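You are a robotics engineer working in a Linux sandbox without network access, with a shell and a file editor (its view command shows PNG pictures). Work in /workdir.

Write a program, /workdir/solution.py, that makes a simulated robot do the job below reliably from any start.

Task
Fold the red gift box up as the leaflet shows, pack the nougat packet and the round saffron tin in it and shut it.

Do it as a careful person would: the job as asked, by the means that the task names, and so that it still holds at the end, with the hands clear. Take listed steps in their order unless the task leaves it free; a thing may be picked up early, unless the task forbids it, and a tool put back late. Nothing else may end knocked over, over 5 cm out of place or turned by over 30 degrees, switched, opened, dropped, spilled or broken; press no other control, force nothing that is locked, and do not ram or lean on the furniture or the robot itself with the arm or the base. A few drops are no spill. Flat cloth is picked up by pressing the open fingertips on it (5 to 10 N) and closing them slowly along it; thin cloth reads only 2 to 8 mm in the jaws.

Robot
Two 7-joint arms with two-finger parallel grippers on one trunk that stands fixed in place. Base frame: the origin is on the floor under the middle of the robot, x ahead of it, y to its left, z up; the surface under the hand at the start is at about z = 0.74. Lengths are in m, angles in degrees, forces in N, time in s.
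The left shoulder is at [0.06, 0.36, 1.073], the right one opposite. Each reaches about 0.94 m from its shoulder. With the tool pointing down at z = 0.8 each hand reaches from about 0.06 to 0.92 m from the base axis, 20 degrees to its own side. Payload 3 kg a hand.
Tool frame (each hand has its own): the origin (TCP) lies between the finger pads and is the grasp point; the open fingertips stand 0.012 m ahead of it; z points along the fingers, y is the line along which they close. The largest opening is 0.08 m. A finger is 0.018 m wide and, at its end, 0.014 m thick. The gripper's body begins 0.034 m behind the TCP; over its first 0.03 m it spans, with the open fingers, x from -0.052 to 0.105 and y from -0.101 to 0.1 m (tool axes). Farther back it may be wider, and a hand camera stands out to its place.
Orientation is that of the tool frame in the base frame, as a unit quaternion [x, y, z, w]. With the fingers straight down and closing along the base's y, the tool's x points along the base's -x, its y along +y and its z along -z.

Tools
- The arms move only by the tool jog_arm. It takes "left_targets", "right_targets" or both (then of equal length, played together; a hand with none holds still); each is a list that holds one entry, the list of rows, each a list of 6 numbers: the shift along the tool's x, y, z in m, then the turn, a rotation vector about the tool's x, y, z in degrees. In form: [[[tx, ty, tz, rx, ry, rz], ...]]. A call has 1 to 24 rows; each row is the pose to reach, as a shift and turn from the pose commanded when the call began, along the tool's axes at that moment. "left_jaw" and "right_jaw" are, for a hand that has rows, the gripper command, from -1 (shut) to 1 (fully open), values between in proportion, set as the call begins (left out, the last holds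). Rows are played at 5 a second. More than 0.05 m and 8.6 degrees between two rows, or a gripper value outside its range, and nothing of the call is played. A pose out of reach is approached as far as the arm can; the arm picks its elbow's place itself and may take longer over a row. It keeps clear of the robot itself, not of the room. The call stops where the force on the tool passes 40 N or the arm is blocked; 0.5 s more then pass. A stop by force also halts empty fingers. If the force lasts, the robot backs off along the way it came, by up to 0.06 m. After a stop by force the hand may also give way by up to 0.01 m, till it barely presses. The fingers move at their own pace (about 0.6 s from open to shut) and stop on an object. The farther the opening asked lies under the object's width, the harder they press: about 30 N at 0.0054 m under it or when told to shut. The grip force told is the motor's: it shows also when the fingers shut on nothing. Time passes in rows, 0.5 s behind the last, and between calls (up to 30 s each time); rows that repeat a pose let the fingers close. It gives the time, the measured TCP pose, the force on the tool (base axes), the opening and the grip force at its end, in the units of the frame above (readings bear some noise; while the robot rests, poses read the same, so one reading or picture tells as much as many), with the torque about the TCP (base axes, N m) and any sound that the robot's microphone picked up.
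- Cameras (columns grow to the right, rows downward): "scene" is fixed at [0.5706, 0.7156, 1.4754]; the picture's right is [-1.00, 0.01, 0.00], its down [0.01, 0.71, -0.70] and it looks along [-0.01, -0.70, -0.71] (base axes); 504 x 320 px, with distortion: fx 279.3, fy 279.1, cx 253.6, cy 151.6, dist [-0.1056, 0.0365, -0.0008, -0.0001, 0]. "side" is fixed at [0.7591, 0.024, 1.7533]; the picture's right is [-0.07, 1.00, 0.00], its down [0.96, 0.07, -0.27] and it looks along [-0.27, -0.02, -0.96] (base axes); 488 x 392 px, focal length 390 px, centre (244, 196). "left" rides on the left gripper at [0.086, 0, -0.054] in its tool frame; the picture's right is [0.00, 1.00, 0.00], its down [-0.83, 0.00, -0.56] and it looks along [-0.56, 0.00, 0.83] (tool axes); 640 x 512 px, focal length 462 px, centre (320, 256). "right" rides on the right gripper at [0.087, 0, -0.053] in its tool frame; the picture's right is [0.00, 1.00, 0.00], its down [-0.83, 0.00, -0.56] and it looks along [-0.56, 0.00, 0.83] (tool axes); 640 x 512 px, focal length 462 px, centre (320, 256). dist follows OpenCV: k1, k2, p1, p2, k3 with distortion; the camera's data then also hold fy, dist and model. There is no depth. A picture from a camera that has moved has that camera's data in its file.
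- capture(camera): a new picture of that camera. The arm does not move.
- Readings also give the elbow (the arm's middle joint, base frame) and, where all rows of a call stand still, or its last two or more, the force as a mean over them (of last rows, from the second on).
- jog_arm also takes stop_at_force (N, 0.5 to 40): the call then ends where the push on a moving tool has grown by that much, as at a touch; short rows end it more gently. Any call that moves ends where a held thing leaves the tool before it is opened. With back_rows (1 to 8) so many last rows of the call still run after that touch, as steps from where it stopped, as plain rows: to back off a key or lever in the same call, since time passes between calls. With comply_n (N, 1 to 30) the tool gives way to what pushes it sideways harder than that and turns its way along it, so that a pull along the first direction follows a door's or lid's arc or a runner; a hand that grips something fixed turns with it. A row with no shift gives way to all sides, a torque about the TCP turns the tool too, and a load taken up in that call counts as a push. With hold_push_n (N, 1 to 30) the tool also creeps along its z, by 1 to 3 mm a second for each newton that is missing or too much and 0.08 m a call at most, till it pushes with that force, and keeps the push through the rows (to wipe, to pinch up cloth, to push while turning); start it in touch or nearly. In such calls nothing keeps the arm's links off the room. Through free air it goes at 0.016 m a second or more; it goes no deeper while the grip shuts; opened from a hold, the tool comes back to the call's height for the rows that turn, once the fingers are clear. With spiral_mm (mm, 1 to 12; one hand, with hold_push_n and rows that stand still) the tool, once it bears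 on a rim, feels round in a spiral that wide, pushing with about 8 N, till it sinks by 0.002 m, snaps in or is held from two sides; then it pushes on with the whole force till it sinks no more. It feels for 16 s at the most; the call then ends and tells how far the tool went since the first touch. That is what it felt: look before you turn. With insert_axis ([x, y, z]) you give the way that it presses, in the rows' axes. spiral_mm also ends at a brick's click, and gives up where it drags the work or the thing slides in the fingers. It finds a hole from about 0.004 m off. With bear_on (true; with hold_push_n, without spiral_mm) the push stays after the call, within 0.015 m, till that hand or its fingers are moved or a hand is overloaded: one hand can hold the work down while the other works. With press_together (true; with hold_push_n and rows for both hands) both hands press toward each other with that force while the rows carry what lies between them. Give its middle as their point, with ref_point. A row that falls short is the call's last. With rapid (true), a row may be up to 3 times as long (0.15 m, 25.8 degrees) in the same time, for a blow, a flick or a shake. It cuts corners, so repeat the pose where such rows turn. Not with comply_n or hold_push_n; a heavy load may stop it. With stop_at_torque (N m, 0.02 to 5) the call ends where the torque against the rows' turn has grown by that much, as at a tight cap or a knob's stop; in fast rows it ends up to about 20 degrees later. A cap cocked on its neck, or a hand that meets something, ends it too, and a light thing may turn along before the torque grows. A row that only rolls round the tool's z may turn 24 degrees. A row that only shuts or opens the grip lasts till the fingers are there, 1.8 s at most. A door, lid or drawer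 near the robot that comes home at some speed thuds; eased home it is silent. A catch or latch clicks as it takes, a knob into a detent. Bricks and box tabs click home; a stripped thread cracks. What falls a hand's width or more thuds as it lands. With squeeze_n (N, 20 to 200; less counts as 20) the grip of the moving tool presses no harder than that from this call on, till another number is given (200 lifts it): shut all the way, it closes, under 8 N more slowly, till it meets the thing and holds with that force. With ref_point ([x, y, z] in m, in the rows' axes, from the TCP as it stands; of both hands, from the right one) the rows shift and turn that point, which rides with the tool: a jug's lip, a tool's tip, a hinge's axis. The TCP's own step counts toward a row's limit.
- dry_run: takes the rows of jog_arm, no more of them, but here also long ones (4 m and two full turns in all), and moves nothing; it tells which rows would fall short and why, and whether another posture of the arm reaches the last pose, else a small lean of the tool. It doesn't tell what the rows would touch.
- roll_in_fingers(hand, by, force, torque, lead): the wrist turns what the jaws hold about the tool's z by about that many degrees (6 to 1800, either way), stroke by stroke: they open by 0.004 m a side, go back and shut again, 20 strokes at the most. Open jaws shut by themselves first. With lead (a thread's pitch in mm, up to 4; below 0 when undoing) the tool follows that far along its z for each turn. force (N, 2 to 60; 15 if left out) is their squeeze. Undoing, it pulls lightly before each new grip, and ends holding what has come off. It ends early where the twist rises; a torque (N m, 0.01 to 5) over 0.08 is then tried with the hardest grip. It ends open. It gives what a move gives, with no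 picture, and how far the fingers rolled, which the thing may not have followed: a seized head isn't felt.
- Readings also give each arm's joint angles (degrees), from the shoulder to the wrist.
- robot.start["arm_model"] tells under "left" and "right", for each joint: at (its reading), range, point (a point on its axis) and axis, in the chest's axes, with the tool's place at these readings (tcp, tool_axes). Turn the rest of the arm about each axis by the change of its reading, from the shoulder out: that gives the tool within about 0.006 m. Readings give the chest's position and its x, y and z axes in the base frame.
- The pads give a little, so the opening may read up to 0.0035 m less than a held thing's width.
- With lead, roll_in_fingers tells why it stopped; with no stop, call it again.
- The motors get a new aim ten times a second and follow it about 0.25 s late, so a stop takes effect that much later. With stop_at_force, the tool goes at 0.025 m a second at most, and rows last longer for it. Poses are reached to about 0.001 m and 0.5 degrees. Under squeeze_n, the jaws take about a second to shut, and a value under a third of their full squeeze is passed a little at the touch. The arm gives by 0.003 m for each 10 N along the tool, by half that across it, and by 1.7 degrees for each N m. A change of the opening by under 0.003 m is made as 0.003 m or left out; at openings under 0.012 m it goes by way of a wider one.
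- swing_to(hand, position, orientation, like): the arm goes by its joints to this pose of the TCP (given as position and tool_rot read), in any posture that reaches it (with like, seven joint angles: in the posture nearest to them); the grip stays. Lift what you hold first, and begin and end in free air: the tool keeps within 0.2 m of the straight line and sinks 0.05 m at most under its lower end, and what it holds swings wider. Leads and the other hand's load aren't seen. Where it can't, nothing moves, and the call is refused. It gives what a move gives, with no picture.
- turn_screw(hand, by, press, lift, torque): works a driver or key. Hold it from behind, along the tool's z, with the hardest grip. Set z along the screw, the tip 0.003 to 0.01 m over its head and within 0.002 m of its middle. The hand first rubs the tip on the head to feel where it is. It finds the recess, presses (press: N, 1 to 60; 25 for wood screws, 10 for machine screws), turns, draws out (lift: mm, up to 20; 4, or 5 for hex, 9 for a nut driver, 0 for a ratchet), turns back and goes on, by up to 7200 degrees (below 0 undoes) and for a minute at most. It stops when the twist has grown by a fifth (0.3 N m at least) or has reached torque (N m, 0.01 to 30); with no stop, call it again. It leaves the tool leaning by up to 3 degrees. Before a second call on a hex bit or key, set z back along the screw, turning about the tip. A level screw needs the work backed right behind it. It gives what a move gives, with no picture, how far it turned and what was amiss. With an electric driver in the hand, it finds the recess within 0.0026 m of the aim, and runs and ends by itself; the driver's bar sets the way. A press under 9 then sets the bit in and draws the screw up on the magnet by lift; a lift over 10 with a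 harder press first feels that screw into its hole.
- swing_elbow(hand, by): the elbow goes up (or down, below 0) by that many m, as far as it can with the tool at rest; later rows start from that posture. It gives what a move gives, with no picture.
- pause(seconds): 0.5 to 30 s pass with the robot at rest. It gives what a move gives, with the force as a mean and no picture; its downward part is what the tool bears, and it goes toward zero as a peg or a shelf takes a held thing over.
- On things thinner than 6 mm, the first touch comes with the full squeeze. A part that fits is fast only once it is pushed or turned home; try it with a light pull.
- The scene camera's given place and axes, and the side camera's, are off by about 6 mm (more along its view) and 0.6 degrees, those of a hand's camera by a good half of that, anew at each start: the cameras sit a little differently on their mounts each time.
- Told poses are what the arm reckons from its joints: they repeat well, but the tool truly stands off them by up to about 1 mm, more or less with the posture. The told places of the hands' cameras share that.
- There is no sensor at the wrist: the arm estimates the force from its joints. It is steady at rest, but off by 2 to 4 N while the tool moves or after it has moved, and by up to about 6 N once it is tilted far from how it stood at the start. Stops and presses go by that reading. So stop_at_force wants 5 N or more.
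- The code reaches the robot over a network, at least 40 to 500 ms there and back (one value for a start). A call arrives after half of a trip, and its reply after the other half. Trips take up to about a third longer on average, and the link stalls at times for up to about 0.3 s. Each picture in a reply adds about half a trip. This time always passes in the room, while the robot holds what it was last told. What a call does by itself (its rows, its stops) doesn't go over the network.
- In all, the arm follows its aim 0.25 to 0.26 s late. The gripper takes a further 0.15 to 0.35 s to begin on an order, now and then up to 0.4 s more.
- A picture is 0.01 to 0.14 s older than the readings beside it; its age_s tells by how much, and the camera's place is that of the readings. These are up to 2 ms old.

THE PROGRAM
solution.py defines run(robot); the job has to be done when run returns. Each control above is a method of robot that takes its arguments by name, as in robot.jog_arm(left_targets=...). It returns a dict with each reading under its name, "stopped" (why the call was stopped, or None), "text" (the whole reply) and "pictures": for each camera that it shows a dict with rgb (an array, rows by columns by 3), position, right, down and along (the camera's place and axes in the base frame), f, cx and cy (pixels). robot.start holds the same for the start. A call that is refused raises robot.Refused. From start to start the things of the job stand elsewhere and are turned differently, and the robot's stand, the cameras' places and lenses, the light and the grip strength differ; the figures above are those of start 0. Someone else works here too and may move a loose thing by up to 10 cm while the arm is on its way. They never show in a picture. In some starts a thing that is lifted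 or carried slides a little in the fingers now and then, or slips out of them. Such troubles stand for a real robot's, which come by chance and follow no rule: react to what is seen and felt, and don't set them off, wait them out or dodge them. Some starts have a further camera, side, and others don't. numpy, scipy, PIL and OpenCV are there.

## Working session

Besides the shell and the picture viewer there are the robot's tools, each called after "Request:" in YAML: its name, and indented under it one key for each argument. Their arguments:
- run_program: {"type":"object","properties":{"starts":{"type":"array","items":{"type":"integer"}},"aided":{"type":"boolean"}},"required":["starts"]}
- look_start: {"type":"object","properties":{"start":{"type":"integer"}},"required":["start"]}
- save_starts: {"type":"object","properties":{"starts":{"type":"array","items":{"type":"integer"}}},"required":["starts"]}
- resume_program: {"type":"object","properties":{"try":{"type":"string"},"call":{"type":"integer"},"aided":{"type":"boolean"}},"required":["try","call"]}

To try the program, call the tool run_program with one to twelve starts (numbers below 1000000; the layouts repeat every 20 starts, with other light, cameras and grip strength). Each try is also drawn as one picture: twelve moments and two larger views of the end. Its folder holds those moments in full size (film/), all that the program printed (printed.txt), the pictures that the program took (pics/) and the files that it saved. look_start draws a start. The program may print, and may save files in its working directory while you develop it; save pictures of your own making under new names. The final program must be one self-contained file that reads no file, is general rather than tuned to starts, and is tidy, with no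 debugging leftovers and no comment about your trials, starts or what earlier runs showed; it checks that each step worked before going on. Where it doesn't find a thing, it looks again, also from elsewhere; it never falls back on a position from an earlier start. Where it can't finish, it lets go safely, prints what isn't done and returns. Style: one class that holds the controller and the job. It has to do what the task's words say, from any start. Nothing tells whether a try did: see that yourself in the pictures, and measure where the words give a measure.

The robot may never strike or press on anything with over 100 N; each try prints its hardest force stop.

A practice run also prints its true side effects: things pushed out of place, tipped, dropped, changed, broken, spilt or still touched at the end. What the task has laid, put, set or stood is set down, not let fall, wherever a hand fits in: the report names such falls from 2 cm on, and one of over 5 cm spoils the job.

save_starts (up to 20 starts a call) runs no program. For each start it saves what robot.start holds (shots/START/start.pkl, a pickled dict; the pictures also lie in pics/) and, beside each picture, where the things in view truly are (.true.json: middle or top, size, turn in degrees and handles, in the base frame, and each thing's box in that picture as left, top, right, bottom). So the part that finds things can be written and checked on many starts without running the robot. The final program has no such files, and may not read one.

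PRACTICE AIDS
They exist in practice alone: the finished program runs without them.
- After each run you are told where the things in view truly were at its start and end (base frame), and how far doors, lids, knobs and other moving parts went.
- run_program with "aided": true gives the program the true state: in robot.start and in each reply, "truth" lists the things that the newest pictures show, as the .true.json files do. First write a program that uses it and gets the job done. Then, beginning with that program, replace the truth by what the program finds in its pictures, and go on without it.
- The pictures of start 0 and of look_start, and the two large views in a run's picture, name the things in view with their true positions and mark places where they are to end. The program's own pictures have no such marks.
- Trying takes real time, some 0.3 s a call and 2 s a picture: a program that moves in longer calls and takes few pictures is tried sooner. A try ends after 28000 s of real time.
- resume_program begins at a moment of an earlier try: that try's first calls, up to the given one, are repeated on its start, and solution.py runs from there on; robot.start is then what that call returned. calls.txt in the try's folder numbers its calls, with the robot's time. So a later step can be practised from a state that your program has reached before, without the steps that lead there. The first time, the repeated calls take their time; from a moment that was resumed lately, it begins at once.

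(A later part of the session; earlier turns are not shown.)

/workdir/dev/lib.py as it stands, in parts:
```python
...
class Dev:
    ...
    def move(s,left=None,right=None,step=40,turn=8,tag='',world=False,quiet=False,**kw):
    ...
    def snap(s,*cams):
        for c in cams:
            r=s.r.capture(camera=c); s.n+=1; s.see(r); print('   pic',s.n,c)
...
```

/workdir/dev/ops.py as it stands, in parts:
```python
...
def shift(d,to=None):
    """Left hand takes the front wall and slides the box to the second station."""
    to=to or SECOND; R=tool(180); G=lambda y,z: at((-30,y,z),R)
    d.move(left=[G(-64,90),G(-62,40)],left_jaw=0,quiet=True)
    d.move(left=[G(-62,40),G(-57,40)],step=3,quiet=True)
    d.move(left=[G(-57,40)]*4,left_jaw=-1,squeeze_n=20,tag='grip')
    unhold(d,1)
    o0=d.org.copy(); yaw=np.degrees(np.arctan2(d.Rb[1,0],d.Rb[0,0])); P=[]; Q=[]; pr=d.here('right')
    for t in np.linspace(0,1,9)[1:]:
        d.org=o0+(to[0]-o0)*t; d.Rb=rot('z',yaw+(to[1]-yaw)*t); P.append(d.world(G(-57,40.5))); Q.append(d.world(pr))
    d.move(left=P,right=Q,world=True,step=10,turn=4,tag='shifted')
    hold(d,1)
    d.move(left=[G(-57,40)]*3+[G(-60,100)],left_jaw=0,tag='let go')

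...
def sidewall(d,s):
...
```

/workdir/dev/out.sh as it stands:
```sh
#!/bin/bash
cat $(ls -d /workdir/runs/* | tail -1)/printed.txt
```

Request:
resume_program:
  try: "052_start13"
  call: 33
  aided: true

```text
start 13: the program ran to its end; ended at 315 s after 73 calls; force stops 0; side effects: gift box right inner is still touched; picture: runs/053_start13/film.png
truly, at the start (base frame, m): red gift box middle [0.472, 0.203, 0.741], turned -7.0 degrees; nougat packet middle [0.494, -0.176, 0.759], turned 118.0 degrees; red gift box inside top [0.473, 0.207, 0.742], turned -7.0 degrees; round saffron tin middle [0.576, -0.125, 0.758], turned 130.0 degrees; gift board middle [0.532, -0.152, 0.744], turned 122.0 degrees; red gift box back wall middle [0.483, 0.29, 0.741], turned to -0.0 degrees (shut 90.0, open 0.0); red gift box lid middle [0.494, 0.375, 0.741], turned to 0.0 degrees (shut 90.0, open 0.0); red gift box right back ear middle [0.59, 0.274, 0.741], turned to 0.0 degrees (shut 90.0, open 0.0); red gift box left back ear middle [0.376, 0.302, 0.741], turned to 0.0 degrees (shut 90.0, open 0.0); red gift box right lid wing middle [0.595, 0.363, 0.741], turned to 0.0 degrees (shut 90.0, open 0.0); red gift box right outer wall middle [0.588, 0.188, 0.741], turned to -0.0 degrees (shut 90.0, open 0.0); red gift box left lid wing middle [0.395, 0.389, 0.741], turned to 0.0 degrees (shut 90.0, open 0.0); red gift box right front ear middle [0.568, 0.105, 0.741], turned to -0.0 degrees (shut 90.0, open 0.0); red gift box left outer wall middle [0.356, 0.218, 0.741], turned to -0.0 degrees (shut 90.0, open 0.0); red gift box right wall top middle [0.621, 0.184, 0.741], turned to 0.0 degrees (shut 90.0, open 0.0); red gift box tuck flap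 middle [0.505, 0.457, 0.741], turned to -0.0 degrees (shut 90.0, open 0.0)
truly, at the end (base frame, m): red gift box middle [0.561, 0.275, 0.741], turned -84.0 degrees; nougat packet middle [0.494, -0.176, 0.759], turned 118.0 degrees; red gift box inside top [0.565, 0.275, 0.742], turned -84.0 degrees; round saffron tin middle [0.576, -0.125, 0.758], turned 130.0 degrees; red gift box right wall top middle [0.577, 0.126, 0.741], turned to -0.4 degrees (shut 90.0, open 0.0); red gift box right inner wall middle [0.58, 0.093, 0.741], turned to 0.4 degrees (shut 90.0, open 0.0); red gift box right outer wall middle [0.573, 0.159, 0.741], turned to -0.0 degrees (shut 90.0, open 0.0); red gift box right back ear middle [0.604, 0.193, 0.772], turned to 84.8 degrees (shut 90.0, open 0.0); red gift box right front ear middle [0.533, 0.193, 0.774], turned to 100.2 degrees (shut 90.0, open 0.0); red gift box tuck flap middle [0.616, 0.281, 0.94], turned to -0.2 degrees (shut 90.0, open 0.0); red gift box right lid wing middle [0.628, 0.181, 0.859], turned to 3.9 degrees (shut 90.0, open 0.0); red gift box lid middle [0.619, 0.281, 0.858], turned to 6.9 degrees (shut 90.0, open 0.0); red gift box left lid wing middle [0.608, 0.381, 0.859], turned to 1.3 degrees (shut 90.0, open 0.0); red gift box front wall middle [0.501, 0.269, 0.771], turned to 80.6 degrees (shut 90.0, open 0.0); red gift box back wall middle [0.619, 0.281, 0.772], turned to 85.6 degrees (shut 90.0, open 0.0); red gift box left front ear middle [0.517, 0.352, 0.774], turned to 96.1 degrees (shut 90.0, open 0.0)
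truly, parts that move: red gift box back wall turns from 90 (shut) to 0 (open) degrees: -0 at the start, -0 to 143.6 on the way, 85.6 at the end; red gift box lid turns from 90 (shut) to 0 (open) degrees: 0 at the start, 0 to 16.2 on the way, 6.9 at the end; red gift box right back ear turns from 90 (shut) to 0 (open) degrees: 0 at the start, -6.6 to 145.4 on the way, 84.8 at the end; red gift box left back ear turns from 90 (shut) to 0 (open) degrees: 0 at the start, -1.2 to 150.7 on the way, 88 at the end; red gift box right lid wing turns from 90 (shut) to 0 (open) degrees: 0 at the start, -4.5 to 4 on the way, 3.9 at the end; red gift box right outer wall turns from 90 (shut) to 0 (open) degrees: -0 at the start, -3 to 0.3 on the way, -0 at the end; red gift box left lid wing turns from 90 (shut) to 0 (open) degrees: 0 at the start, 0 to 1.3 on the way, 1.3 at the end; red gift box right front ear turns from 90 (shut) to 0 (open) degrees: -0 at the start, -14.4 to 171.1 on the way, 100.2 at the end
ilt0 B=84 LFe=96 LBe=-1 RBe=-1 Lt=1 Li=1 Ri=1 Lw=1 
#42 212s e160 | l p[-23  35  38] e[0.1 0.3 0. ] F[-1  0  0] w50.2
      box [0. 3. 1.] yaw+0 tilt0 F=73 B=74 lid=5 LFe=96 LBe=151 RBe=-1 Lw=1 
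#43 218s pause
      box [0. 3. 1.] yaw+0 tilt0 F=73 B=74 lid=5 LFe=96 LBe=150 RBe=-1 Lw=1 
#44 222s off | l p[-82   9 112] e[-0.3  0.5 -0.1] F[0 0 0] w50.2
      box [0. 3. 1.] yaw+0 tilt0 B=74 lid=5 LFe=96 LBe=88 RBe=-1 Lt=1 Lw=1 
#48 232s hold M[-140.  370.   70.] | l p[-165    0   16] e[-0.4 -0.2  9. ] F[ 0 -6 24] w76.3
      box [0. 3. 1.] yaw+0 tilt0 LFe=96 LBe=88 RBe=-1 Lw=1 Rw=4 
#49 234s elbow 1.253 | r p[192   0 119] e[ 0.1 -0.8  0.3] F[ 1  1 -1] w75.7
#52 245s swept 165 | r p[ 59 -38  34] e[0.4 0.3 0.4] F[1 0 0] w0.0
      box [-2.  8.  1.] yaw+1 tilt0 F=73 B=74 LFe=96 RFe=171 LBe=88 RBe=-1 
#53 250s pause
#54 255s off | r p[119 -37 110] e[ 0.3 -0.2 -0.1] F[2 1 0] w0.0
      box [-2.  8.  1.] yaw+1 tilt0 F=73 LFe=96 RFe=100 LBe=88 RBe=-1 Rw=4 
#55 260s behind ear | r p[131  45  39] e[ 0.3 -0.2  0.8] F[ 1  1 -1] w49.9
      box [-2.  8.  1.] yaw+1 tilt0 B=81 LFe=96 RFe=100 LBe=88 RBe=5 Rw=4 
#56 266s e160 | r p[23 35 38] e[-0.3  0.5 -0.1] F[ 1 -1 -1] w49.9
      box [-2.  7.  1.] yaw+1 tilt0 F=74 B=76 lid=5 LFe=96 RFe=100 LBe=88 RBe=145 Rw=4 
#57 272s pause
      box [-2.  7.  1.] yaw+1 tilt0 F=74 B=75 lid=5 LFe=96 RFe=100 LBe=88 RBe=145 Rw=4 
#58 277s off | r p[ 82   8 112] e[-0.  0. -0.] F[ 0  0 -1] w49.9
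      box [-2.  7.  1.] yaw+1 tilt0 B=75 lid=5 LFe=96 RFe=100 LBe=88 RBe=85 Rw=4 
   pic 59 scene
#63 288s hold M[-330.   10.  100.] | r p[165   0  15] e[ 0.1  0.4 10.3] F[ 6 -5 20] w76.0
      box [-2.  7.  1.] yaw+1 tilt0 LFe=96 RFe=100 LBe=88 RBe=85 Lw=1 Rw=4 
#64 290s elbow 1.207 | l p[-195    0  122] e[0.2 0.1 0.4] F[ 1 -1 -1] w76.3
#66 298s front pushed | l p[-41 -70  50] e[-0.7 -0.   0. ] F[ 0  1 -1] w0.0
      box [-2.  7.  1.] yaw+1 tilt0 F=81 B=75 LFe=96 RFe=100 LBe=88 RBe=85 Rw=4 
#67 301s front eased | l p[-41 -82  50] e[-1.1  0.1  0.4] F[-1  0 -1] w0.0
#69 309s back pushed | l p[-41  41 207] e[-0.9  0.1  0.3] F[0 3 0] w0.0
      box [-2.  7.  1.] yaw+1 tilt0 F=81 B=92 lid=11 RFe=100 LBe=88 RBe=85 Lw=1 Rw=4 
#70 312s back eased | l p[-41 100 206] e[-0.6 -0.5 -0.6] F[ 0  0 -2] w0.0
      box [-2.  7.  1.] yaw+1 tilt0 F=81 B=86 lid=7 RFe=100 LBe=88 RBe=85 Lw=1 Rw=4 
#71 313s up | l p[-41 111 272] e[-0.5  0.2  0.1] F[0 1 0] w0.0
      box [-2.  7.  1.] yaw+1 tilt0 F=81 B=86 lid=7 LFe=96 RFe=100 RBe=85 Lw=1 Rw=4 
   pic 72 scene
   pic 73 side
```

```bash
cd /workdir; dev/out.sh | cut -c1-130 | sed -n '14,42p'
```

```text
#18 129s grip | l p[-16 227  43] e[-1.   1.5  0.6] F[0 5 0] w2.0
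      box [2. 0. 1.] yaw+0 tilt0 F=86 lid=5 tuck=85 
#20 137s over | l p[ -15 -106  112] e[0.1 0.8 0.1] F[2 6 1] w2.0
      box [2. 0. 4.] yaw+0 tilt0 F=86 B=142 lid=16 tuck=-47 RBe=-3 Ro=-3 Rt=1 Ri=2 Rw=-2 
#21 147s pause
      box [2. 0. 4.] yaw+0 tilt0 F=86 B=144 lid=14 tuck=-47 RBe=-7 Ro=-3 Rt=1 Ri=2 Rw=-2 
#23 154s let go | l p[-31 -70 268] e[-0.8 -0.   0.5] F[1 2 1] w40.0
      box [2. 1. 1.] yaw+0 tilt0 F=86 B=84 lid=5 RBe=-1 Rw=4 
#24 155s elbow 1.219 | l p[-30 -70 268] e[0.  0.  0.7] F[1 1 1] w40.0
#27 163s grip | l p[-30 -56  52] e[-0.3  0.7  0.5] F[ 2  3 -2] w2.0
      box [2. 0. 1.] yaw+0 tilt0 F=89 B=84 LBe=-1 RBe=-1 Rw=4 
#29 169s shifted | l p[-30 -57  53] e[0.2 0.1 0.2] F[1 0 0] w2.0 | r p[195   0 119] e[0.3 0.3 0.4] F[ 1  0 -1] w75.7
      box [ 3. -1.  1.] yaw+0 tilt0 F=90 B=83 LBe=-1 RBe=-1 Rw=4 
#32 176s hold M[-130. -210.   40.] | r p[164   0  15] e[-0.7  0.4 12.1] F[ 5 -7 22] w75.7
      box [ 3. -1.  2.] yaw+0 tilt0 F=90 B=83 LBe=-1 RBe=-1 Rw=4 
#33 179s let go | l p[-30 -60 112] e[-0.1  0.4  0. ] F[ 1  3 -1] w40.0
      box [ 3. -1.  1.] yaw+0 tilt0 F=86 B=83 lid=5 RBe=-1 Rw=4 
   pic 34 side
#37 190s swept 165 | l p[-58 -37  34] e[-0.   0.7  0. ] F[ 0  2 -1] w0.0
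      box [0. 4. 1.] yaw+0 tilt0 F=73 B=83 LFe=165 LBe=-1 RBe=-1 Rw=4 
#38 195s pause
      box [0. 4. 1.] yaw+0 tilt0 F=73 B=83 LFe=164 LBe=-1 RBe=-1 Rw=4 
#39 200s off | l p[-119  -37  110] e[-0.1  0.2  0.1] F[1 2 0] w0.0
      box [0. 4. 1.] yaw+0 tilt0 LFe=96 LBe=-1 RBe=-1 Rw=4 
#40 201s elbow 1.208 | l p[-118  -37  110] e[-0.   0.3 -0.1] F[2 2 1] w0.0
#41 206s behind ear | l p[-131   46   39] e[0.2 0.5 0.4] F[ 1  1 -1] w50.2
      box [0. 4. 1.] yaw+0 tilt0 B=84 LFe=96 LBe=-1 RBe=-1 Lt=1 Li=1 Ri=1 Lw=1 
#42 212s e160 | l p[-23  35  38] e[0.1 0.3 0. ] F[-1  0  0] w50.2
      box [0. 3. 1.] yaw+0 tilt0 F=73 B=74 lid=5 LFe=96 LBe=151 RBe=-1 Lw=1 
```

```bash
cd /workdir; python - <<'E'
s=open('dev/ops.py').read()
s=s.replace("d.move(left=[G(-57,40)]*3+[G(-60,100)],left_jaw=0,tag='let go')","d.move(left=[G(-57,40)]*3+[G(-77,42),G(-95,42),G(-85,50),G(-80,100)],left_jaw=0,tag='let go')")
s+='''
def reframe(d):
    b=d.truth['red gift box']; d.org[:2]=b['centre'][:2]; d.Rb=rot('z',b['yaw'])
'''
open('dev/ops.py','w').write(s)
E
cat > solution.py <<'E'
import sys; sys.path.insert(0,'/workdir')
from dev.ops import *
def run(robot):
    d=Dev(robot); d.snap('side'); reframe(d); d.showq=False; sidewall(d,-1); d.snap('scene','side')
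E
```

```text
(no output)
```

Request:
resume_program:
  try: "053_start13"
  call: 104
  aided: true

```text
start 13: the program ran to its end; ended at 374 s after 35 calls; force stops 0; side effects: gift box right inner is still touched; picture: runs/054_start13/film.png
truly, at the start (base frame, m): red gift box middle [0.472, 0.203, 0.741], turned -7.0 degrees; nougat packet middle [0.494, -0.176, 0.759], turned 118.0 degrees; red gift box inside top [0.473, 0.207, 0.742], turned -7.0 degrees; round saffron tin middle [0.576, -0.125, 0.758], turned 130.0 degrees; gift board middle [0.532, -0.152, 0.744], turned 122.0 degrees; red gift box back wall middle [0.483, 0.29, 0.741], turned to -0.0 degrees (shut 90.0, open 0.0); red gift box lid middle [0.494, 0.375, 0.741], turned to 0.0 degrees (shut 90.0, open 0.0); red gift box right back ear middle [0.59, 0.274, 0.741], turned to 0.0 degrees (shut 90.0, open 0.0); red gift box left back ear middle [0.376, 0.302, 0.741], turned to 0.0 degrees (shut 90.0, open 0.0); red gift box right lid wing middle [0.595, 0.363, 0.741], turned to 0.0 degrees (shut 90.0, open 0.0); red gift box right outer wall middle [0.588, 0.188, 0.741], turned to -0.0 degrees (shut 90.0, open 0.0); red gift box left lid wing middle [0.395, 0.389, 0.741], turned to 0.0 degrees (shut 90.0, open 0.0); red gift box right front ear middle [0.568, 0.105, 0.741], turned to -0.0 degrees (shut 90.0, open 0.0); red gift box left outer wall middle [0.356, 0.218, 0.741], turned to -0.0 degrees (shut 90.0, open 0.0); red gift box right wall top middle [0.621, 0.184, 0.741], turned to 0.0 degrees (shut 90.0, open 0.0); red gift box tuck flap middle [0.505, 0.457, 0.741], turned to -0.0 degrees (shut 90.0, open 0.0)
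truly, at the end (base frame, m): red gift box middle [0.562, 0.275, 0.741], turned -84.0 degrees; nougat packet middle [0.494, -0.176, 0.759], turned 118.0 degrees; red gift box inside top [0.566, 0.276, 0.742], turned -84.0 degrees; round saffron tin middle [0.576, -0.125, 0.758], turned 130.0 degrees; red gift box right wall top middle [0.577, 0.126, 0.741], turned to -0.4 degrees (shut 90.0, open 0.0); red gift box right inner wall middle [0.58, 0.093, 0.741], turned to 0.4 degrees (shut 90.0, open 0.0); red gift box right outer wall middle [0.574, 0.159, 0.741], turned to -0.1 degrees (shut 90.0, open 0.0); red gift box left lid wing middle [0.609, 0.381, 0.859], turned to 1.3 degrees (shut 90.0, open 0.0); red gift box right back ear middle [0.604, 0.193, 0.772], turned to 84.5 degrees (shut 90.0, open 0.0); red gift box right front ear middle [0.533, 0.193, 0.774], turned to 99.8 degrees (shut 90.0, open 0.0); red gift box left front ear middle [0.517, 0.355, 0.774], turned to 90.3 degrees (shut 90.0, open 0.0); red gift box lid middle [0.62, 0.281, 0.858], turned to 6.9 degrees (shut 90.0, open 0.0); red gift box left outer wall middle [0.55, 0.392, 0.741], turned to 0.1 degrees (shut 90.0, open 0.0); red gift box tuck flap middle [0.617, 0.281, 0.94], turned to -0.3 degrees (shut 90.0, open 0.0); red gift box left inner wall middle [0.544, 0.447, 0.764], turned to 49.8 degrees (shut 90.0, open 0.0); red gift box front wall middle [0.501, 0.269, 0.771], turned to 80.6 degrees (shut 90.0, open 0.0)
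truly, parts that move: red gift box back wall turns from 90 (shut) to 0 (open) degrees: -0 at the start, -0 to 143.6 on the way, 85.5 at the end; red gift box lid turns from 90 (shut) to 0 (open) degrees: 0 at the start, 0 to 16.2 on the way, 6.9 at the end; red gift box right back ear turns from 90 (shut) to 0 (open) degrees: 0 at the start, -6.6 to 145.4 on the way, 84.5 at the end; red gift box left back ear turns from 90 (shut) to 0 (open) degrees: 0 at the start, -1.2 to 150.7 on the way, 87.8 at the end; red gift box right lid wing turns from 90 (shut) to 0 (open) degrees: 0 at the start, -4.5 to 4 on the way, 3.9 at the end; red gift box right outer wall turns from 90 (shut) to 0 (open) degrees: -0 at the start, -3 to 6.3 on the way, -0.1 at the end; red gift box left lid wing turns from 90 (shut) to 0 (open) degrees: 0 at the start, 0 to 1.3 on the way, 1.3 at the end; red gift box right front ear turns from 90 (shut) to 0 (open) degrees: -0 at the start, -0.3 to 171.1 on the way, 99.8 at the end
85 Li=4 Rw=4 
#13 340s bite | l p[-247   -2   14] e[-0.8  0.5 -0. ] F[-2  0  0] w39.7
#14 342s lifted | l p[-196   -3   69] e[-0.3 -0.1  0.5] F[ 1  0 -1] w40.0
      box [0. 1. 1.] yaw+0 tilt0 LFe=96 RFe=100 LBe=88 RBe=85 Lt=13 Li=69 Lw=1 Rw=4 
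#15 344s curl 20 70 | l p[-182   -3   87] e[-0.5  0.   0.2] F[ 0  1 -1] w40.0
      box [0. 1. 3.] yaw+0 tilt1 LFe=96 RFe=100 LBe=88 RBe=85 Lo=12 Lt=11 Li=70 Ro=2 Lw=1 Rw=4 
#16 346s curl 40 62 | l p[-160   -3  105] e[-0.   0.2 -0.2] F[-1 -1  0] w40.0
      box [ 0.  1. 10.] yaw+0 tilt6 LFe=96 RFe=100 LBe=88 RBe=85 Lo=14 Lt=11 Li=84 Ro=6 Lw=1 Rw=4 
#17 348s curl 60 58 | l p[-129   -2  115] e[-0.2  0.7  0. ] F[0 1 0] w40.0
      box [0. 1. 1.] yaw+0 tilt0 LFe=96 RFe=100 LBe=88 RBe=84 Lt=-1 Li=54 Lw=1 Rw=4 
#18 349s curl 75 60 | l p[-101   -3  113] e[-0.2  0.4  0.3] F[0 0 1] w40.0
      box [0. 1. 1.] yaw+0 tilt0 lid=7 LFe=96 RFe=100 LBe=88 RBe=84 Lt=-1 Li=50 Lw=1 
#19 351s curl 88 68 | l p[-76  -2  99] e[-0.5  0.9 -0.1] F[-2  1  0] w40.0
      box [0. 1. 1.] yaw+0 tilt0 F=81 B=86 lid=7 LFe=96 RFe=100 LBe=88 RBe=84 Lw=1 
#20 352s curl 90 90 | l p[-68  -2  79] e[-0.1  0.6  0.1] F[-1  1  0] w40.0
#21 354s z55 | l p[-67  -2  67] e[0.6 0.5 0.4] F[-1  1 -1] w40.0
#22 355s z45 | l p[-68  -3  57] e[0.4 0.5 0.5] F[-1  1 -1] w40.0
      box [0. 1. 1.] yaw+0 tilt0 F=81 B=86 LFe=96 RFe=100 LBe=88 RBe=84 Lt=-1 Lw=1 
#23 356s z33 | l p[-67  -3  45] e[ 0.5  0.2 -0.3] F[-1  1 -1] w40.0
#24 358s z20 | l p[-68  -3  32] e[ 0.  -0.   0.4] F[ 0  0 -1] w40.0
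      box [0. 1. 1.] yaw+0 tilt0 F=81 B=86 LFe=96 RFe=100 LBe=88 RBe=84 Lt=-1 Li=50 
   pic 25 scene
#26 360s w32 | l p[-72  -3  32] e[0.  0.1 0.4] F[0 0 0] w31.9
#27 362s w24 | l p[-76  -2  32] e[0.2 0.5 0.5] F[ 1  0 -1] w24.1
#28 363s w16 | l p[-80  -3  32] e[ 0.1 -0.1 -0.4] F[ 0  1 -1] w15.9
#29 365s w12 | l p[-82  -3  32] e[-0.2  0.3  0.1] F[ 1  1 -1] w11.9
#30 367s w9 | l p[-84  -3  32] e[-0.1  0.1 -0.3] F[ 0  1 -1] w9.9
      box [0. 1. 1.] yaw+0 tilt0 F=81 B=86 LFe=94 RFe=100 LBe=88 RBe=84 Lt=-1 Li=50 
#31 369s w6 | l p[-86  -2  32] e[-0.6  0.5 -0.1] F[-1  1 -2] w10.1
      box [0. 1. 1.] yaw+0 tilt0 F=81 B=86 LFe=91 RFe=100 LBe=88 RBe=84 Lt=-1 Li=50 
#32 371s open | l p[-84  -3  32] e[-0.1  0.4  0.5] F[-2  1 -1] w23.8
      box [0. 1. 1.] yaw+0 tilt0 F=81 B=86 LFe=90 RFe=100 LBe=88 RBe=84 Lt=-1 Li=50 
#33 373s up | l p[-85  -3 123] e[-0.8  0.   0.7] F[-1  2  0] w23.8
      box [0. 1. 1.] yaw+0 tilt0 lid=7 LFe=90 RFe=100 LBe=88 RBe=84 Li=50 Lw=1 
   pic 34 scene
   pic 35 side
```

```bash
cd /workdir; dev/out.sh | cut -c1-150 | sed -n '1,14p'
```

```text
state restored
   pic 1 side
#3 319s elbow 1.207 | l p[-255   -3   72] e[-1.1 -0.   0.1] F[ 0  0 -1] w40.0
      box [0. 0. 1.] yaw+0 tilt0 F=81 RFe=100 LBe=88 RBe=85 Lw=1 Rw=4 
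edge z0 0.3 f0 -1.4  65:0.0 64:1.0 63:1.4 62:3.5
#11 335s first | l p[-238   -3   46] e[-2.1  0.4  0.6] F[-4  1  1] w39.4
      box [0. 1. 1.] yaw+0 tilt0 LFe=96 RFe=100 LBe=88 RBe=85 Lt=14 Li=17 Lw=1 Rw=4 
#12 338s off | l p[-254   -3   14] e[0.4 0.3 0.2] F[0 0 0] w40.0
      box [0. 1. 1.] yaw+0 tilt0 F=81 LFe=96 RFe=100 LBe=88 RBe=85 Li=4 Rw=4 
#13 340s bite | l p[-247   -2   14] e[-0.8  0.5 -0. ] F[-2  0  0] w39.7
#14 342s lifted | l p[-196   -3   69] e[-0.3 -0.1  0.5] F[ 1  0 -1] w40.0
      box [0. 1. 1.] yaw+0 tilt0 LFe=96 RFe=100 LBe=88 RBe=85 Lt=13 Li=69 Lw=1 Rw=4 
#15 344s curl 20 70 | l p[-182   -3   87] e[-0.5  0.   0.2] F[ 0  1 -1] w40.0
      box [0. 1. 3.] yaw+0 tilt1 LFe=96 RFe=100 LBe=88 RBe=85 Lo=12 Lt=11 Li=70 Ro=2 Lw=1 Rw=4 
```

```bash
cd /workdir; ls; cat dev/lib.py; cat dev/ops.py; cat solution.py
```

```text
dev
pics
runs
shots
solution.py
start0
tmp
import numpy as np, time, pickle
from scipy.spatial.transform import Rotation as Rot
np.set_printoptions(precision=1,suppress=True,linewidth=200)
HANDS=('left','right')
def rot(ax,deg): return Rot.from_euler(ax,deg,degrees=True).as_matrix()
DOWN=np.diag([-1.,1,-1])
SHORT={'front wall':'F','back wall':'B','lid':'lid','tuck flap':'tuck','left front ear':'LFe','right front ear':'RFe','left back ear':'LBe','right back ear':'RBe','left outer wall':'Lo','left wall top':'Lt','left inner wall':'Li','right outer wall':'Ro','right wall top':'Rt','right inner wall':'Ri','left lid wing':'Lw','right lid wing':'Rw'}
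class Dev:
    showq=False
    """Poses are (p, R); p in mm in the box frame, z=0 on the table."""
    def __init__(s, robot):
        s.r=robot; s.last=robot.start; s.n=0
        s.cmd={h:s.meas(h) for h in HANDS}
        s.org=np.array([0,0,.74]); s.Rb=np.eye(3); s.log=[]
        s.truth={}; s.see(robot.start)
        import glob,os
        k=lambda f: np.array([float(x) for x in f.split('/')[-1][:-4].split('_')])
        fs=sorted([f for f in glob.glob('/workdir/tmp/st/*.pkl') if (abs(k(f)-k(s.key()))<(3,.002,.002)).all()],key=os.path.getmtime)
        if fs and s.last['t']>0: s.cmd,s.org,s.Rb=pickle.load(open(fs[-1],'rb')); print('state restored')
        else: s.frame(); print('frame from truth')
    def key(s): return '/workdir/tmp/st/%.1f_%.4f_%.4f.pkl'%(s.last['t'],sum(s.last['left_position']),sum(s.last['right_position']))
    def save(s): pickle.dump((s.cmd,s.org,s.Rb),open(s.key(),'wb'))
    def see(s,r):
        if 'truth' in r:
            s.now={t['name']:t for t in r['truth']}; s.truth.update(s.now)
    def frame(s):
        b=s.truth['red gift box']
        yaw=b['yaw']
        s.org=np.array([*b['centre'][:2],.74]); s.Rb=rot('z',yaw)
    def meas(s,h):
        return np.array(s.last[h+'_position']),Rot.from_quat(s.last[h+'_tool_rot']).as_matrix()
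    def world(s,pose): return s.org+s.Rb@np.array(pose[0],float)/1000, s.Rb@pose[1]
    def local(s,pose): return s.Rb.T@(pose[0]-s.org)*1000, s.Rb.T@pose[1]
    def here(s,h): return s.local(s.cmd[h])
    def move(s,left=None,right=None,step=40,turn=8,tag='',world=False,quiet=False,**kw):
        ways={h:[w if world else s.world(w) for w in v] for h,v in(('left',left),('right',right)) if v is not None}
        n=max(len(v) for v in ways.values())
        for v in ways.values(): v+= [v[-1]]*(n-len(v))
        path={h:[] for h in ways}; prev={h:s.cmd[h] for h in ways}
        for i in range(n):
            rv={h:Rot.from_matrix(prev[h][1].T@ways[h][i][1]).as_rotvec(degrees=True) for h in ways}
            k=int(np.ceil(max(max(np.linalg.norm(ways[h][i][0]-prev[h][0])*1000/step,np.linalg.norm(rv[h])/turn,1e-6) for h in ways)-1e-9))
            for h in ways:
                for j in range(1,k+1):
                    path[h].append((prev[h][0]+(ways[h][i][0]-prev[h][0])*j/k,prev[h][1]@Rot.from_rotvec(rv[h]*j/k,degrees=True).as_matrix()))
                prev[h]=ways[h][i]
        N=len(path[h])
        for a in range(0,N,24):
            args=dict(kw)
            for h in ways:
                p0,R0=s.cmd[h]
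                args[h+'_targets']=[[[float(x) for x in(*(R0.T@(p-p0)),*Rot.from_matrix(R0.T@R).as_rotvec(degrees=True))] for p,R in path[h][a:a+24]]]
            s.last=s.r.jog_arm(**args); s.n+=1; s.see(s.last)
            for h in ways: s.cmd[h]=path[h][a:a+24][-1]
            if s.last['stopped']:
                s.report(tag,ways); print('   STOP',s.last['stopped'])
                if 'stop_at_force' not in kw: raise SystemExit
                for h in ways: s.cmd[h]=s.meas(h)
                return False
            s.extra(); s.save()
            if 'out of reach' in s.last['text']:
                s.report(tag,ways); s.joints(); raise SystemExit
        if not quiet: s.report(tag,ways)
        return True
    def extra(s):
        known=('t:','left_','right_','chest','left joints','right joints','stops so far')
        for l in s.last['text'].split('\n'):
            if not l.startswith(known): print('   >>',l[:300])
    def report(s,tag,hs):
        o='#%d %.0fs %s'%(s.n,s.last['t'],tag)
        for h in hs:
            p,R=s.local(s.meas(h)); c,Rc=s.local(s.cmd[h])
            o+=' | %s p%s e%s F%s w%.1f'%(h[0],p.round(0).astype(int),p-c,(s.Rb.T@s.last[h+'_force']).round(0).astype(int),s.last[h+'_grip_width']*1000)+(' q'+' '.join('%.0f'%q for q in s.last[h+'_joint angles']) if s.showq else '')
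        print(o); s.state()
    def state(s,short=None):
        b=s.now.get('red gift box'); o='      '
        if b: o+='box %s yaw%+.0f tilt%.0f '%((s.Rb.T@(b['centre']-s.org)*1000).round(0),(b['yaw']-np.degrees(np.arctan2(s.Rb[1,0],s.Rb[0,0]))+180)%360-180,b['tilt'])
        for k,v in SHORT.items():
            t=s.now.get('red gift box '+k)
            if t and abs(t['now'])>.5: o+='%s=%.0f '%(v,t['now'])
        if o!=getattr(s,'said',0): print(o)
        s.said=o
    def snap(s,*cams):
        for c in cams:
            r=s.r.capture(camera=c); s.n+=1; s.see(r); print('   pic',s.n,c)
    def wait(s,t):
        s.last=s.r.pause(seconds=t); s.n+=1; s.see(s.last); s.report('pause',())
    def joints(s):
        for h in HANDS: print('   ',h,s.last[h+'_joint angles'])
def tool(cam,tilt=0,roll=0):
    """Fingers down, camera side toward azimuth cam; tilt>0 leans the hand's body toward the camera side, roll>0 toward the tool's +y."""
    return rot('z',cam+180)@DOWN@rot('y',-tilt)@rot('x',roll)
def at(tip,R,off=(0,0,12)):
    """Pose that puts the tool point off (mm) at tip."""
    return np.array(tip,float)-R@np.array(off,float),R
def hull(w=80):
    """Corner points of fingers, body and camera, tool frame, mm."""
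    P=[(x,s*y,z) for s in(-1,1) for x in(-9,9) for y,z in((w/2,12),(w/2+14,12),(w/2+26,-34))]
    P+=[(x,y,z) for x,z in((-20,-34),(20,-34),(-32,-55),(32,-55),(-32,-100),(32,-100)) for y in(-101,101)]
    P+=[(x,y,z) for x,z in((68,-66),(104,-42),(116,-61)) for y in(-22,22)]
    return np.array(P,float)
_move=Dev.move
def checked(s,left=None,right=None,**kw):
    if not kw.get('world'):
        for h,v in(('left',left),('right',right)):
            w=kw.get(h+'_jaw'); w=s.last[h+'_grip_width']*1000 if w is None else (w+1)*40
            for p,R in v or []:
                z=(hull(w)@R.T+p)[:,2]
                if z[:12].min()<(-19 if kw.get('step',40)<=2 or kw.get('step')==None and False else -2.1) or z[12:].min()<3: print('!!! LOW',h,p,z[:12].min(),z[12:].min()); raise SystemExit('LOW %s %s %.1f %.1f'%(h,p,z[:12].min(),z[12:].min()))
    return _move(s,left=left,right=right,**kw)
Dev.move=checked
STATION=(np.array([.46,.24,.74]),-35); SECOND=(np.array([.555,.275,.74]),-85)
def station(d):
    d.org=STATION[0].copy(); d.Rb=rot('z',STATION[1])
def bring(d):
    yaw=d.truth['red gift box']['yaw']
    RL=tool(180); RR=tool(0)
    L=lambda o,z: at((-83.5-o,238+o,z),RL); R=lambda o,z: at((144+o,-72-o,z),RR)
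    d.move(left=[L(8,150),L(8,10)],right=[R(8,150),R(8,10)],left_jaw=-1,right_jaw=-1,quiet=True)
    Z=.7; d.move(left=[L(8,Z)],right=[R(8,Z)],step=1.5,tag='down')
    d.move(left=[L(0,Z)],right=[R(0,Z)],step=3,quiet=True)
    o0=d.org.copy(); P=[];Q=[]
    for t in np.linspace(0,1,13)[1:]:
        d.org=o0+(STATION[0]-o0)*t; d.Rb=rot('z',yaw+(STATION[1]-yaw)*t)
        P.append(d.world(L(0,Z))); Q.append(d.world(R(0,Z)))
    d.move(left=P,right=Q,world=True,step=4,turn=5,tag='drag')
    d.move(left=[L(3,4),L(4,100)],right=[R(3,4),R(4,100)],quiet=True)
    d.snap('side'); d.state(); d.joints()
def cs(a): a=np.radians(a); return np.cos(a),np.sin(a)
def touch(point,R,into,w=0):
    """Pose that puts the fingertips' foremost edge, seen along into, at point."""
    v=R.T@np.array(into,float); off=np.array([10.5*np.clip(v[0]*6,-1,1),(14+w/2)*np.clip(v[1]*6,-1,1),12])
    return at(point,R,off)
HAND={1:'right',-1:'left'}
def side(s,az,tilt=0,roll=0):
    """Orientation given for the right side (s=1), mirrored for the left."""
    return tool(az if s>0 else 180-az,tilt,roll*s)
def swing(d,h,pose,like):
    p,R=d.world(pose)
    d.last=d.r.swing_to(hand=h,position=[float(x) for x in p],orientation=[float(x) for x in Rot.from_matrix(R).as_quat()],like=list(like)); d.n+=1; d.see(d.last)
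    d.cmd[h]=(p,R); d.extra(); d.save(); d.report('swing',[h])
def elbow(d,h,z):
    by=z-d.last[h+'_elbow'][2]
    if abs(by)>.015: d.last=d.r.swing_elbow(hand=h,by=float(by)); d.n+=1; d.see(d.last); d.extra(); d.save(); d.report('elbow %.3f'%d.last[h+'_elbow'][2],[h])
def force(d,h): return d.Rb.T@d.last[h+'_force']
from dev.lib import *
LL=[93,-63,-85,136,-65,76,90]; LR=[28,25,20,110,-15,46,-85]
def ready(d):
    swing(d,'left',at((0,60,200),tool(90,20)),LL); swing(d,'right',at((27,-140,200),tool(0)),LR)
def press(d,h,P,want):
    f0=force(d,h)[2]; z=-4
    d.move(**{h:[P(z)]},step=1.5,quiet=True)
    for _ in range(3):
        f=force(d,h)[2]-f0; sunk=d.local(d.meas(h))[0][2]-d.here(h)[0][2]
        if f>want-2: break
        z-=min(8,(want-f)*max(sunk,1)/max(f,2)); d.move(**{h:[P(z)]},step=1.5,quiet=True)
    d.report('hold M%s'%(d.Rb.T@d.last[h+'_moment']*1000).round(-1),[h])
def hold(d,s,lean=14):
    h=HAND[s]; R=side(s,0,lean); P=lambda z: touch((s*172,0,z),R,(0,0,-1),0)
    d.move(**{h:[at((s*190,-10,110),R),P(8)],h+'_jaw':.9},quiet=True)
    press(d,h,P,22)
def unhold(d,s):
    h=HAND[s]; p,R=d.here(h); d.move(**{h:[(p+(0,0,20),R),(p+(s*30,0,115),R)]},quiet=True)
def edge(d,h,R,hinge,out,r,stop=90,w=0,lean=0):
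    """Lifts a flat flap by its edge. hinge: point on the crease; out: direction toward the edge; r: flap length."""
    out=np.array(out,float); ax=np.cross((0,0,1),out); sg=-np.sign(R[:,1]@out)
    def E(u,z,up=0,lean=0):
        return at(np.r_[hinge,0]+out*u+(0,0,z),Rot.from_rotvec(ax*(lean-1.5),degrees=True).as_matrix()@R,(0,sg*(w/2+14+.26*up),12-up))
    d.move(**{h:[E(r+12,5)]},quiet=True)
    d.move(**{h:[E(r+12,-1.5)]},step=1.5,quiet=True); z0=d.local(d.meas(h))[0][2]-E(r,0)[0][2]+.2
    d.move(**{h:[E(r+12,z0),E(r+6,z0)]},step=2,quiet=True); f0=force(d,h)@out; o=''
    for u in np.arange(r+5,r-8,-1):
        d.move(**{h:[E(u,z0)]},quiet=True); f=force(d,h)@out-f0; o+=' %d:%.1f'%(u,f)
        if f>3: break
    print('edge z0 %.1f f0 %.1f'%(z0,f0),o); r=u+f/3; u=r-2.5
    A=lambda a: E(u*cs(a)[0],z0+u*cs(a)[1])
    d.move(**{h:[E(u+.5,z0)]+[A(a) for a in(0,2,5,9,14,20,26,32)+(32,)*12]},tag='first')
    d.move(**{h:[E(r+6,z0+u*cs(32)[1]-4),E(r+8,z0+4),E(r+7,z0+.5)]},step=8,tag='off')
    up=6; B=lambda a: E((u+np.interp(a,(25,50),(0,1)))*cs(a)[0],1.5+u*cs(a)[1],up,lean*np.clip((a-25)/40,0,1))
    a0=np.degrees(np.arcsin((z0+up-1)/u))
    d.move(**{h:[E(r+2,z0+.5),B(a0)]},step=2,tag='bite')
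    d.move(**{h:[B(a) for a in(9,13,19,26,33,40,50,60,70,80,90) if a<=stop]},step=12,tag='lifted')
    return z0,r
def backwall(d):
    x=-15; R=tool(180)
    E=lambda u,z: at((x,228+u,z),R,(0,-14,12))
    d.move(left=[at((0,50,60),tool(90,20)),E(61,100)],left_jaw=-1,quiet=True); elbow(d,'left',1.22); hold(d,1)
    edge(d,'left',R,(x,228),(0,1,0),53)
    G=lambda y,z: at((x,y,z),R)
    d.move(left=[G(275,40),G(298,30),G(298,62)],step=12,quiet=True)
    d.move(left=[G(262,62),G(262,28),G(250,28),G(238,30),G(226,30)],left_jaw=-.15,step=10,quiet=True)
    d.move(left=[G(226,30)]*4,left_jaw=-1,squeeze_n=20,tag='grip')
    def H(B,f):
        h=np.array([x,56+62*cs(B)[0]+110*cs(B+f)[0],1+62*cs(B)[1]+110*cs(B+f)[1]])
        return at(h,rot('x',np.clip(B-30,90,110)-90)@R,(0,0,12+22))
    d.move(left=[H(0,f) for f in(5,15,25)]+[H(B,25 if B<120 else 20) for B in range(10,131,10)]+[H(138,18),H(143,15)],step=25,tag='over'); d.wait(9)
    d.move(left=[H(B,18) for B in(135,125,115,105,98)]+[H(90,15),H(83,8)],step=25,quiet=True)
    p,Rr=d.here('left')
    d.move(left=[(p,Rr)]*3+[(p+(0,0,65),Rr),at((-30,-70,255),R)],left_jaw=0,tag='let go')
def holdbase(d):
    R=tool(90,24); P=lambda z: touch((0,44,z),R,(0,0,-1),0)
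    d.move(left=[at((0,45,110),R),P(8)],left_jaw=.5,quiet=True)
    press(d,'left',P,21)
def frontwall(d):
    x=27
    E=lambda u,z: at((x,-56-u,z),tool(0),(0,-14,12))
    d.move(right=[E(68,150)],right_jaw=-1,quiet=True)
    z0,u=edge(d,'right',tool(0),(x,-56),(0,-1,0),60,70,lean=12)
    def A(a,r,t=1,z=0): return touch((x,-57-r*cs(a)[0],1+r*cs(a)[1]+z),rot('x',np.interp(a,(70,130),(10,15)))@tool(-90*t),(0,1,0))
    d.move(right=[A(72,46,0)]+[A(72,46,i/9) for i in range(1,10)],tag='turned')
    d.move(right=[A(a,46) for a in(80,90,100,110,120,130,140,147)],tag='over'); d.wait(9)
    d.move(right=[A(a,r) for a,r in((130,46),(110,46),(90,46),(70,50),(60,70))]+[A(60,70,1,50)],tag='off')
def frontear(d,s,steps=None):
    h=HAND[s]
    def P(e,gap=0,up=0):
        k=np.interp(e,(55,105),(1,0)); R=tool(-90,9*k,-15*k*s); z=np.interp(e,(0,30,60,105),(17,18,22,22))+up
        L=np.interp(e,(0,60,90,135,165),(39,39,39,41,41)); c,n=cs(e); o=1+gap
        return at((s*(83.5+L*c+o*n),-60+L*n-o*c,z),R,(-10.5*np.clip((90-e)/15,-1,1),s*14,12))
    d.move(**{h:[P(0,32,80),P(0,32)],h+'_jaw':-1},quiet=True)
    d.move(**{h:[P(0,14)]},quiet=True)
    for es in steps or [range(0,166,15)]: d.move(**{h:[P(e) for e in es]},step=10,tag='swept %d'%es[-1])
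    d.wait(4)
    d.move(**{h:[P(e) for e in(150,135,120,110,105,100,95,90,85,80,75,70)]+[P(70,5,80)]},step=15,tag='off')
def backear(d,s):
    h=HAND[s]; w=50; z=28
    def P(e,L,gap=0,z=z):
        t=min(max(e,0),90); R=side(s,-t,np.interp(e,(0,20,70),(28,26,12)))
        c,n=cs(e); p=np.array([s*(83.5+L*c+(1+gap)*n),59.5-L*n+(1+gap)*c,z])
        return at(p,R,(-9*np.clip((e-90)/20,0,1),-s*w/2,12))
    d.move(**{h:[at((s*150,-60,100),tool(-90)),at((s*190,-50,95),side(s,0,15)),P(0,95,26,70),P(0,85,26),P(0,42,26),P(0,42,10)],h+'_jaw':w/40-1},tag='behind ear')
    for es in((0,15,30,45,60,75,90,105,120,135,150,160),):
        d.move(**{h:[P(e,42 if e<100 else 38) for e in es]},step=10,tag='e%d'%es[-1])
    d.wait(5)
    d.move(**{h:[P(e,40) for e in(140,120,110,100,95,90,85,80,75,70)]+[P(70,45,5,100)]},step=12,tag='off')

def shift(d,to=None):
    """Left hand takes the front wall and slides the box to the second station."""
    to=to or SECOND; R=tool(180); G=lambda y,z: at((-30,y,z),R)
    d.move(left=[G(-64,90),G(-62,40)],left_jaw=0,quiet=True)
    d.move(left=[G(-62,40),G(-57,40)],step=3,quiet=True)
    d.move(left=[G(-57,40)]*4,left_jaw=-1,squeeze_n=20,tag='grip')
    unhold(d,1)
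    o0=d.org.copy(); yaw=np.degrees(np.arctan2(d.Rb[1,0],d.Rb[0,0])); P=[]; Q=[]; pr=d.here('right')
    for t in np.linspace(0,1,9)[1:]:
        d.org=o0+(to[0]-o0)*t; d.Rb=rot('z',yaw+(to[1]-yaw)*t); P.append(d.world(G(-57,40.5))); Q.append(d.world(pr))
    d.move(left=P,right=Q,world=True,step=10,turn=4,tag='shifted')
    hold(d,1)
    d.move(left=[G(-57,40)]*3+[G(-77,42),G(-95,42),G(-85,50),G(-80,100)],left_jaw=0,tag='let go')

def upright(d,s=-1):
    h=HAND[s]; R=tool(-90); G=lambda y,z,k=1: at((s*40,y,z),R,(-10.5*k,0,12))
    W=lambda a: G(-57-38*cs(a)[0]/cs(a)[1]-14*max(cs(a)[0],0),38)
    d.move(**{h:[at((s*150,-70,110),R),G(-105,100),G(-105,38)],h+'_jaw':-1},quiet=True)
    d.move(**{h:[G(-57-60*cs(a)[0],38) for a in(55,65,75,83,88)]},step=7,tag='front pushed')
    d.move(**{h:[G(-72,38)]},step=1.5,tag='front eased')
    d.move(**{h:[G(-90,100),G(-70,260),G(185,260,-1),G(185,180,-1)]},quiet=True)
    d.move(**{h:[G(130,185,-1),G(100,195,-1),G(30,195,-1)]},step=12,tag='back pushed')
    d.move(**{h:[G(90,195,-1)]},step=5,tag='back eased')
    d.move(**{h:[G(100,260,-1)]},tag='up')
def chain(phi,tau,rho):
    D=lambda a: np.array(cs(a))
    return (86,1)+61.5*D(phi)+5*D(phi+tau/2)+rho*D(phi+tau)+D(phi+tau-90)
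def sidewall(d,s):
    h=HAND[s]; w=40; R=tool(-90); y=-3
    C=lambda X,z: at((s*X,y,z),R,(0,s*(14+w/2),12))
    E=lambda u,z: C(150+u,z)
    d.move(**{h:[C(220,260),C(220,60)],h+'_jaw':w/40-1},quiet=True); elbow(d,h,1.21 if s<0 else d.last['right_elbow'][2])
    edge(d,h,R,(s*150,y),(s,0,0),60.5,80,w)
    for way in(((5,78),(20,70)),((30,66),(40,62)),((50,60),(60,58)),((75,60),),((88,68),),((90,80),(90,90))):
        d.move(**{h:[C(*chain(f,t,49)) for f,t in way]},step=12,tag='curl %d %d'%way[-1])
    for z in(55,45,33,20): d.move(**{h:[C(34,z)]},step=6,tag='z%d'%z)
    d.snap('scene')
    for w in(32,24,16,12,9,6):
        d.move(**{h:[at((s*(88-w/2),y,20),R)]*3,h+'_jaw':w/40-1},tag='w%d'%w)
    d.move(**{h:[at((s*84,y,20),R)]*4,h+'_jaw':-.4},tag='open')
    d.move(**{h:[at((s*84,y,110),R)]},tag='up')

def reframe(d):
    b=d.truth['red gift box']; d.org[:2]=b['centre'][:2]; d.Rb=rot('z',b['yaw'])
import sys; sys.path.insert(0,'/workdir')
from dev.ops import *
def run(robot):
    d=Dev(robot); d.snap('side'); reframe(d); d.showq=False; sidewall(d,-1); d.snap('scene','side')
```

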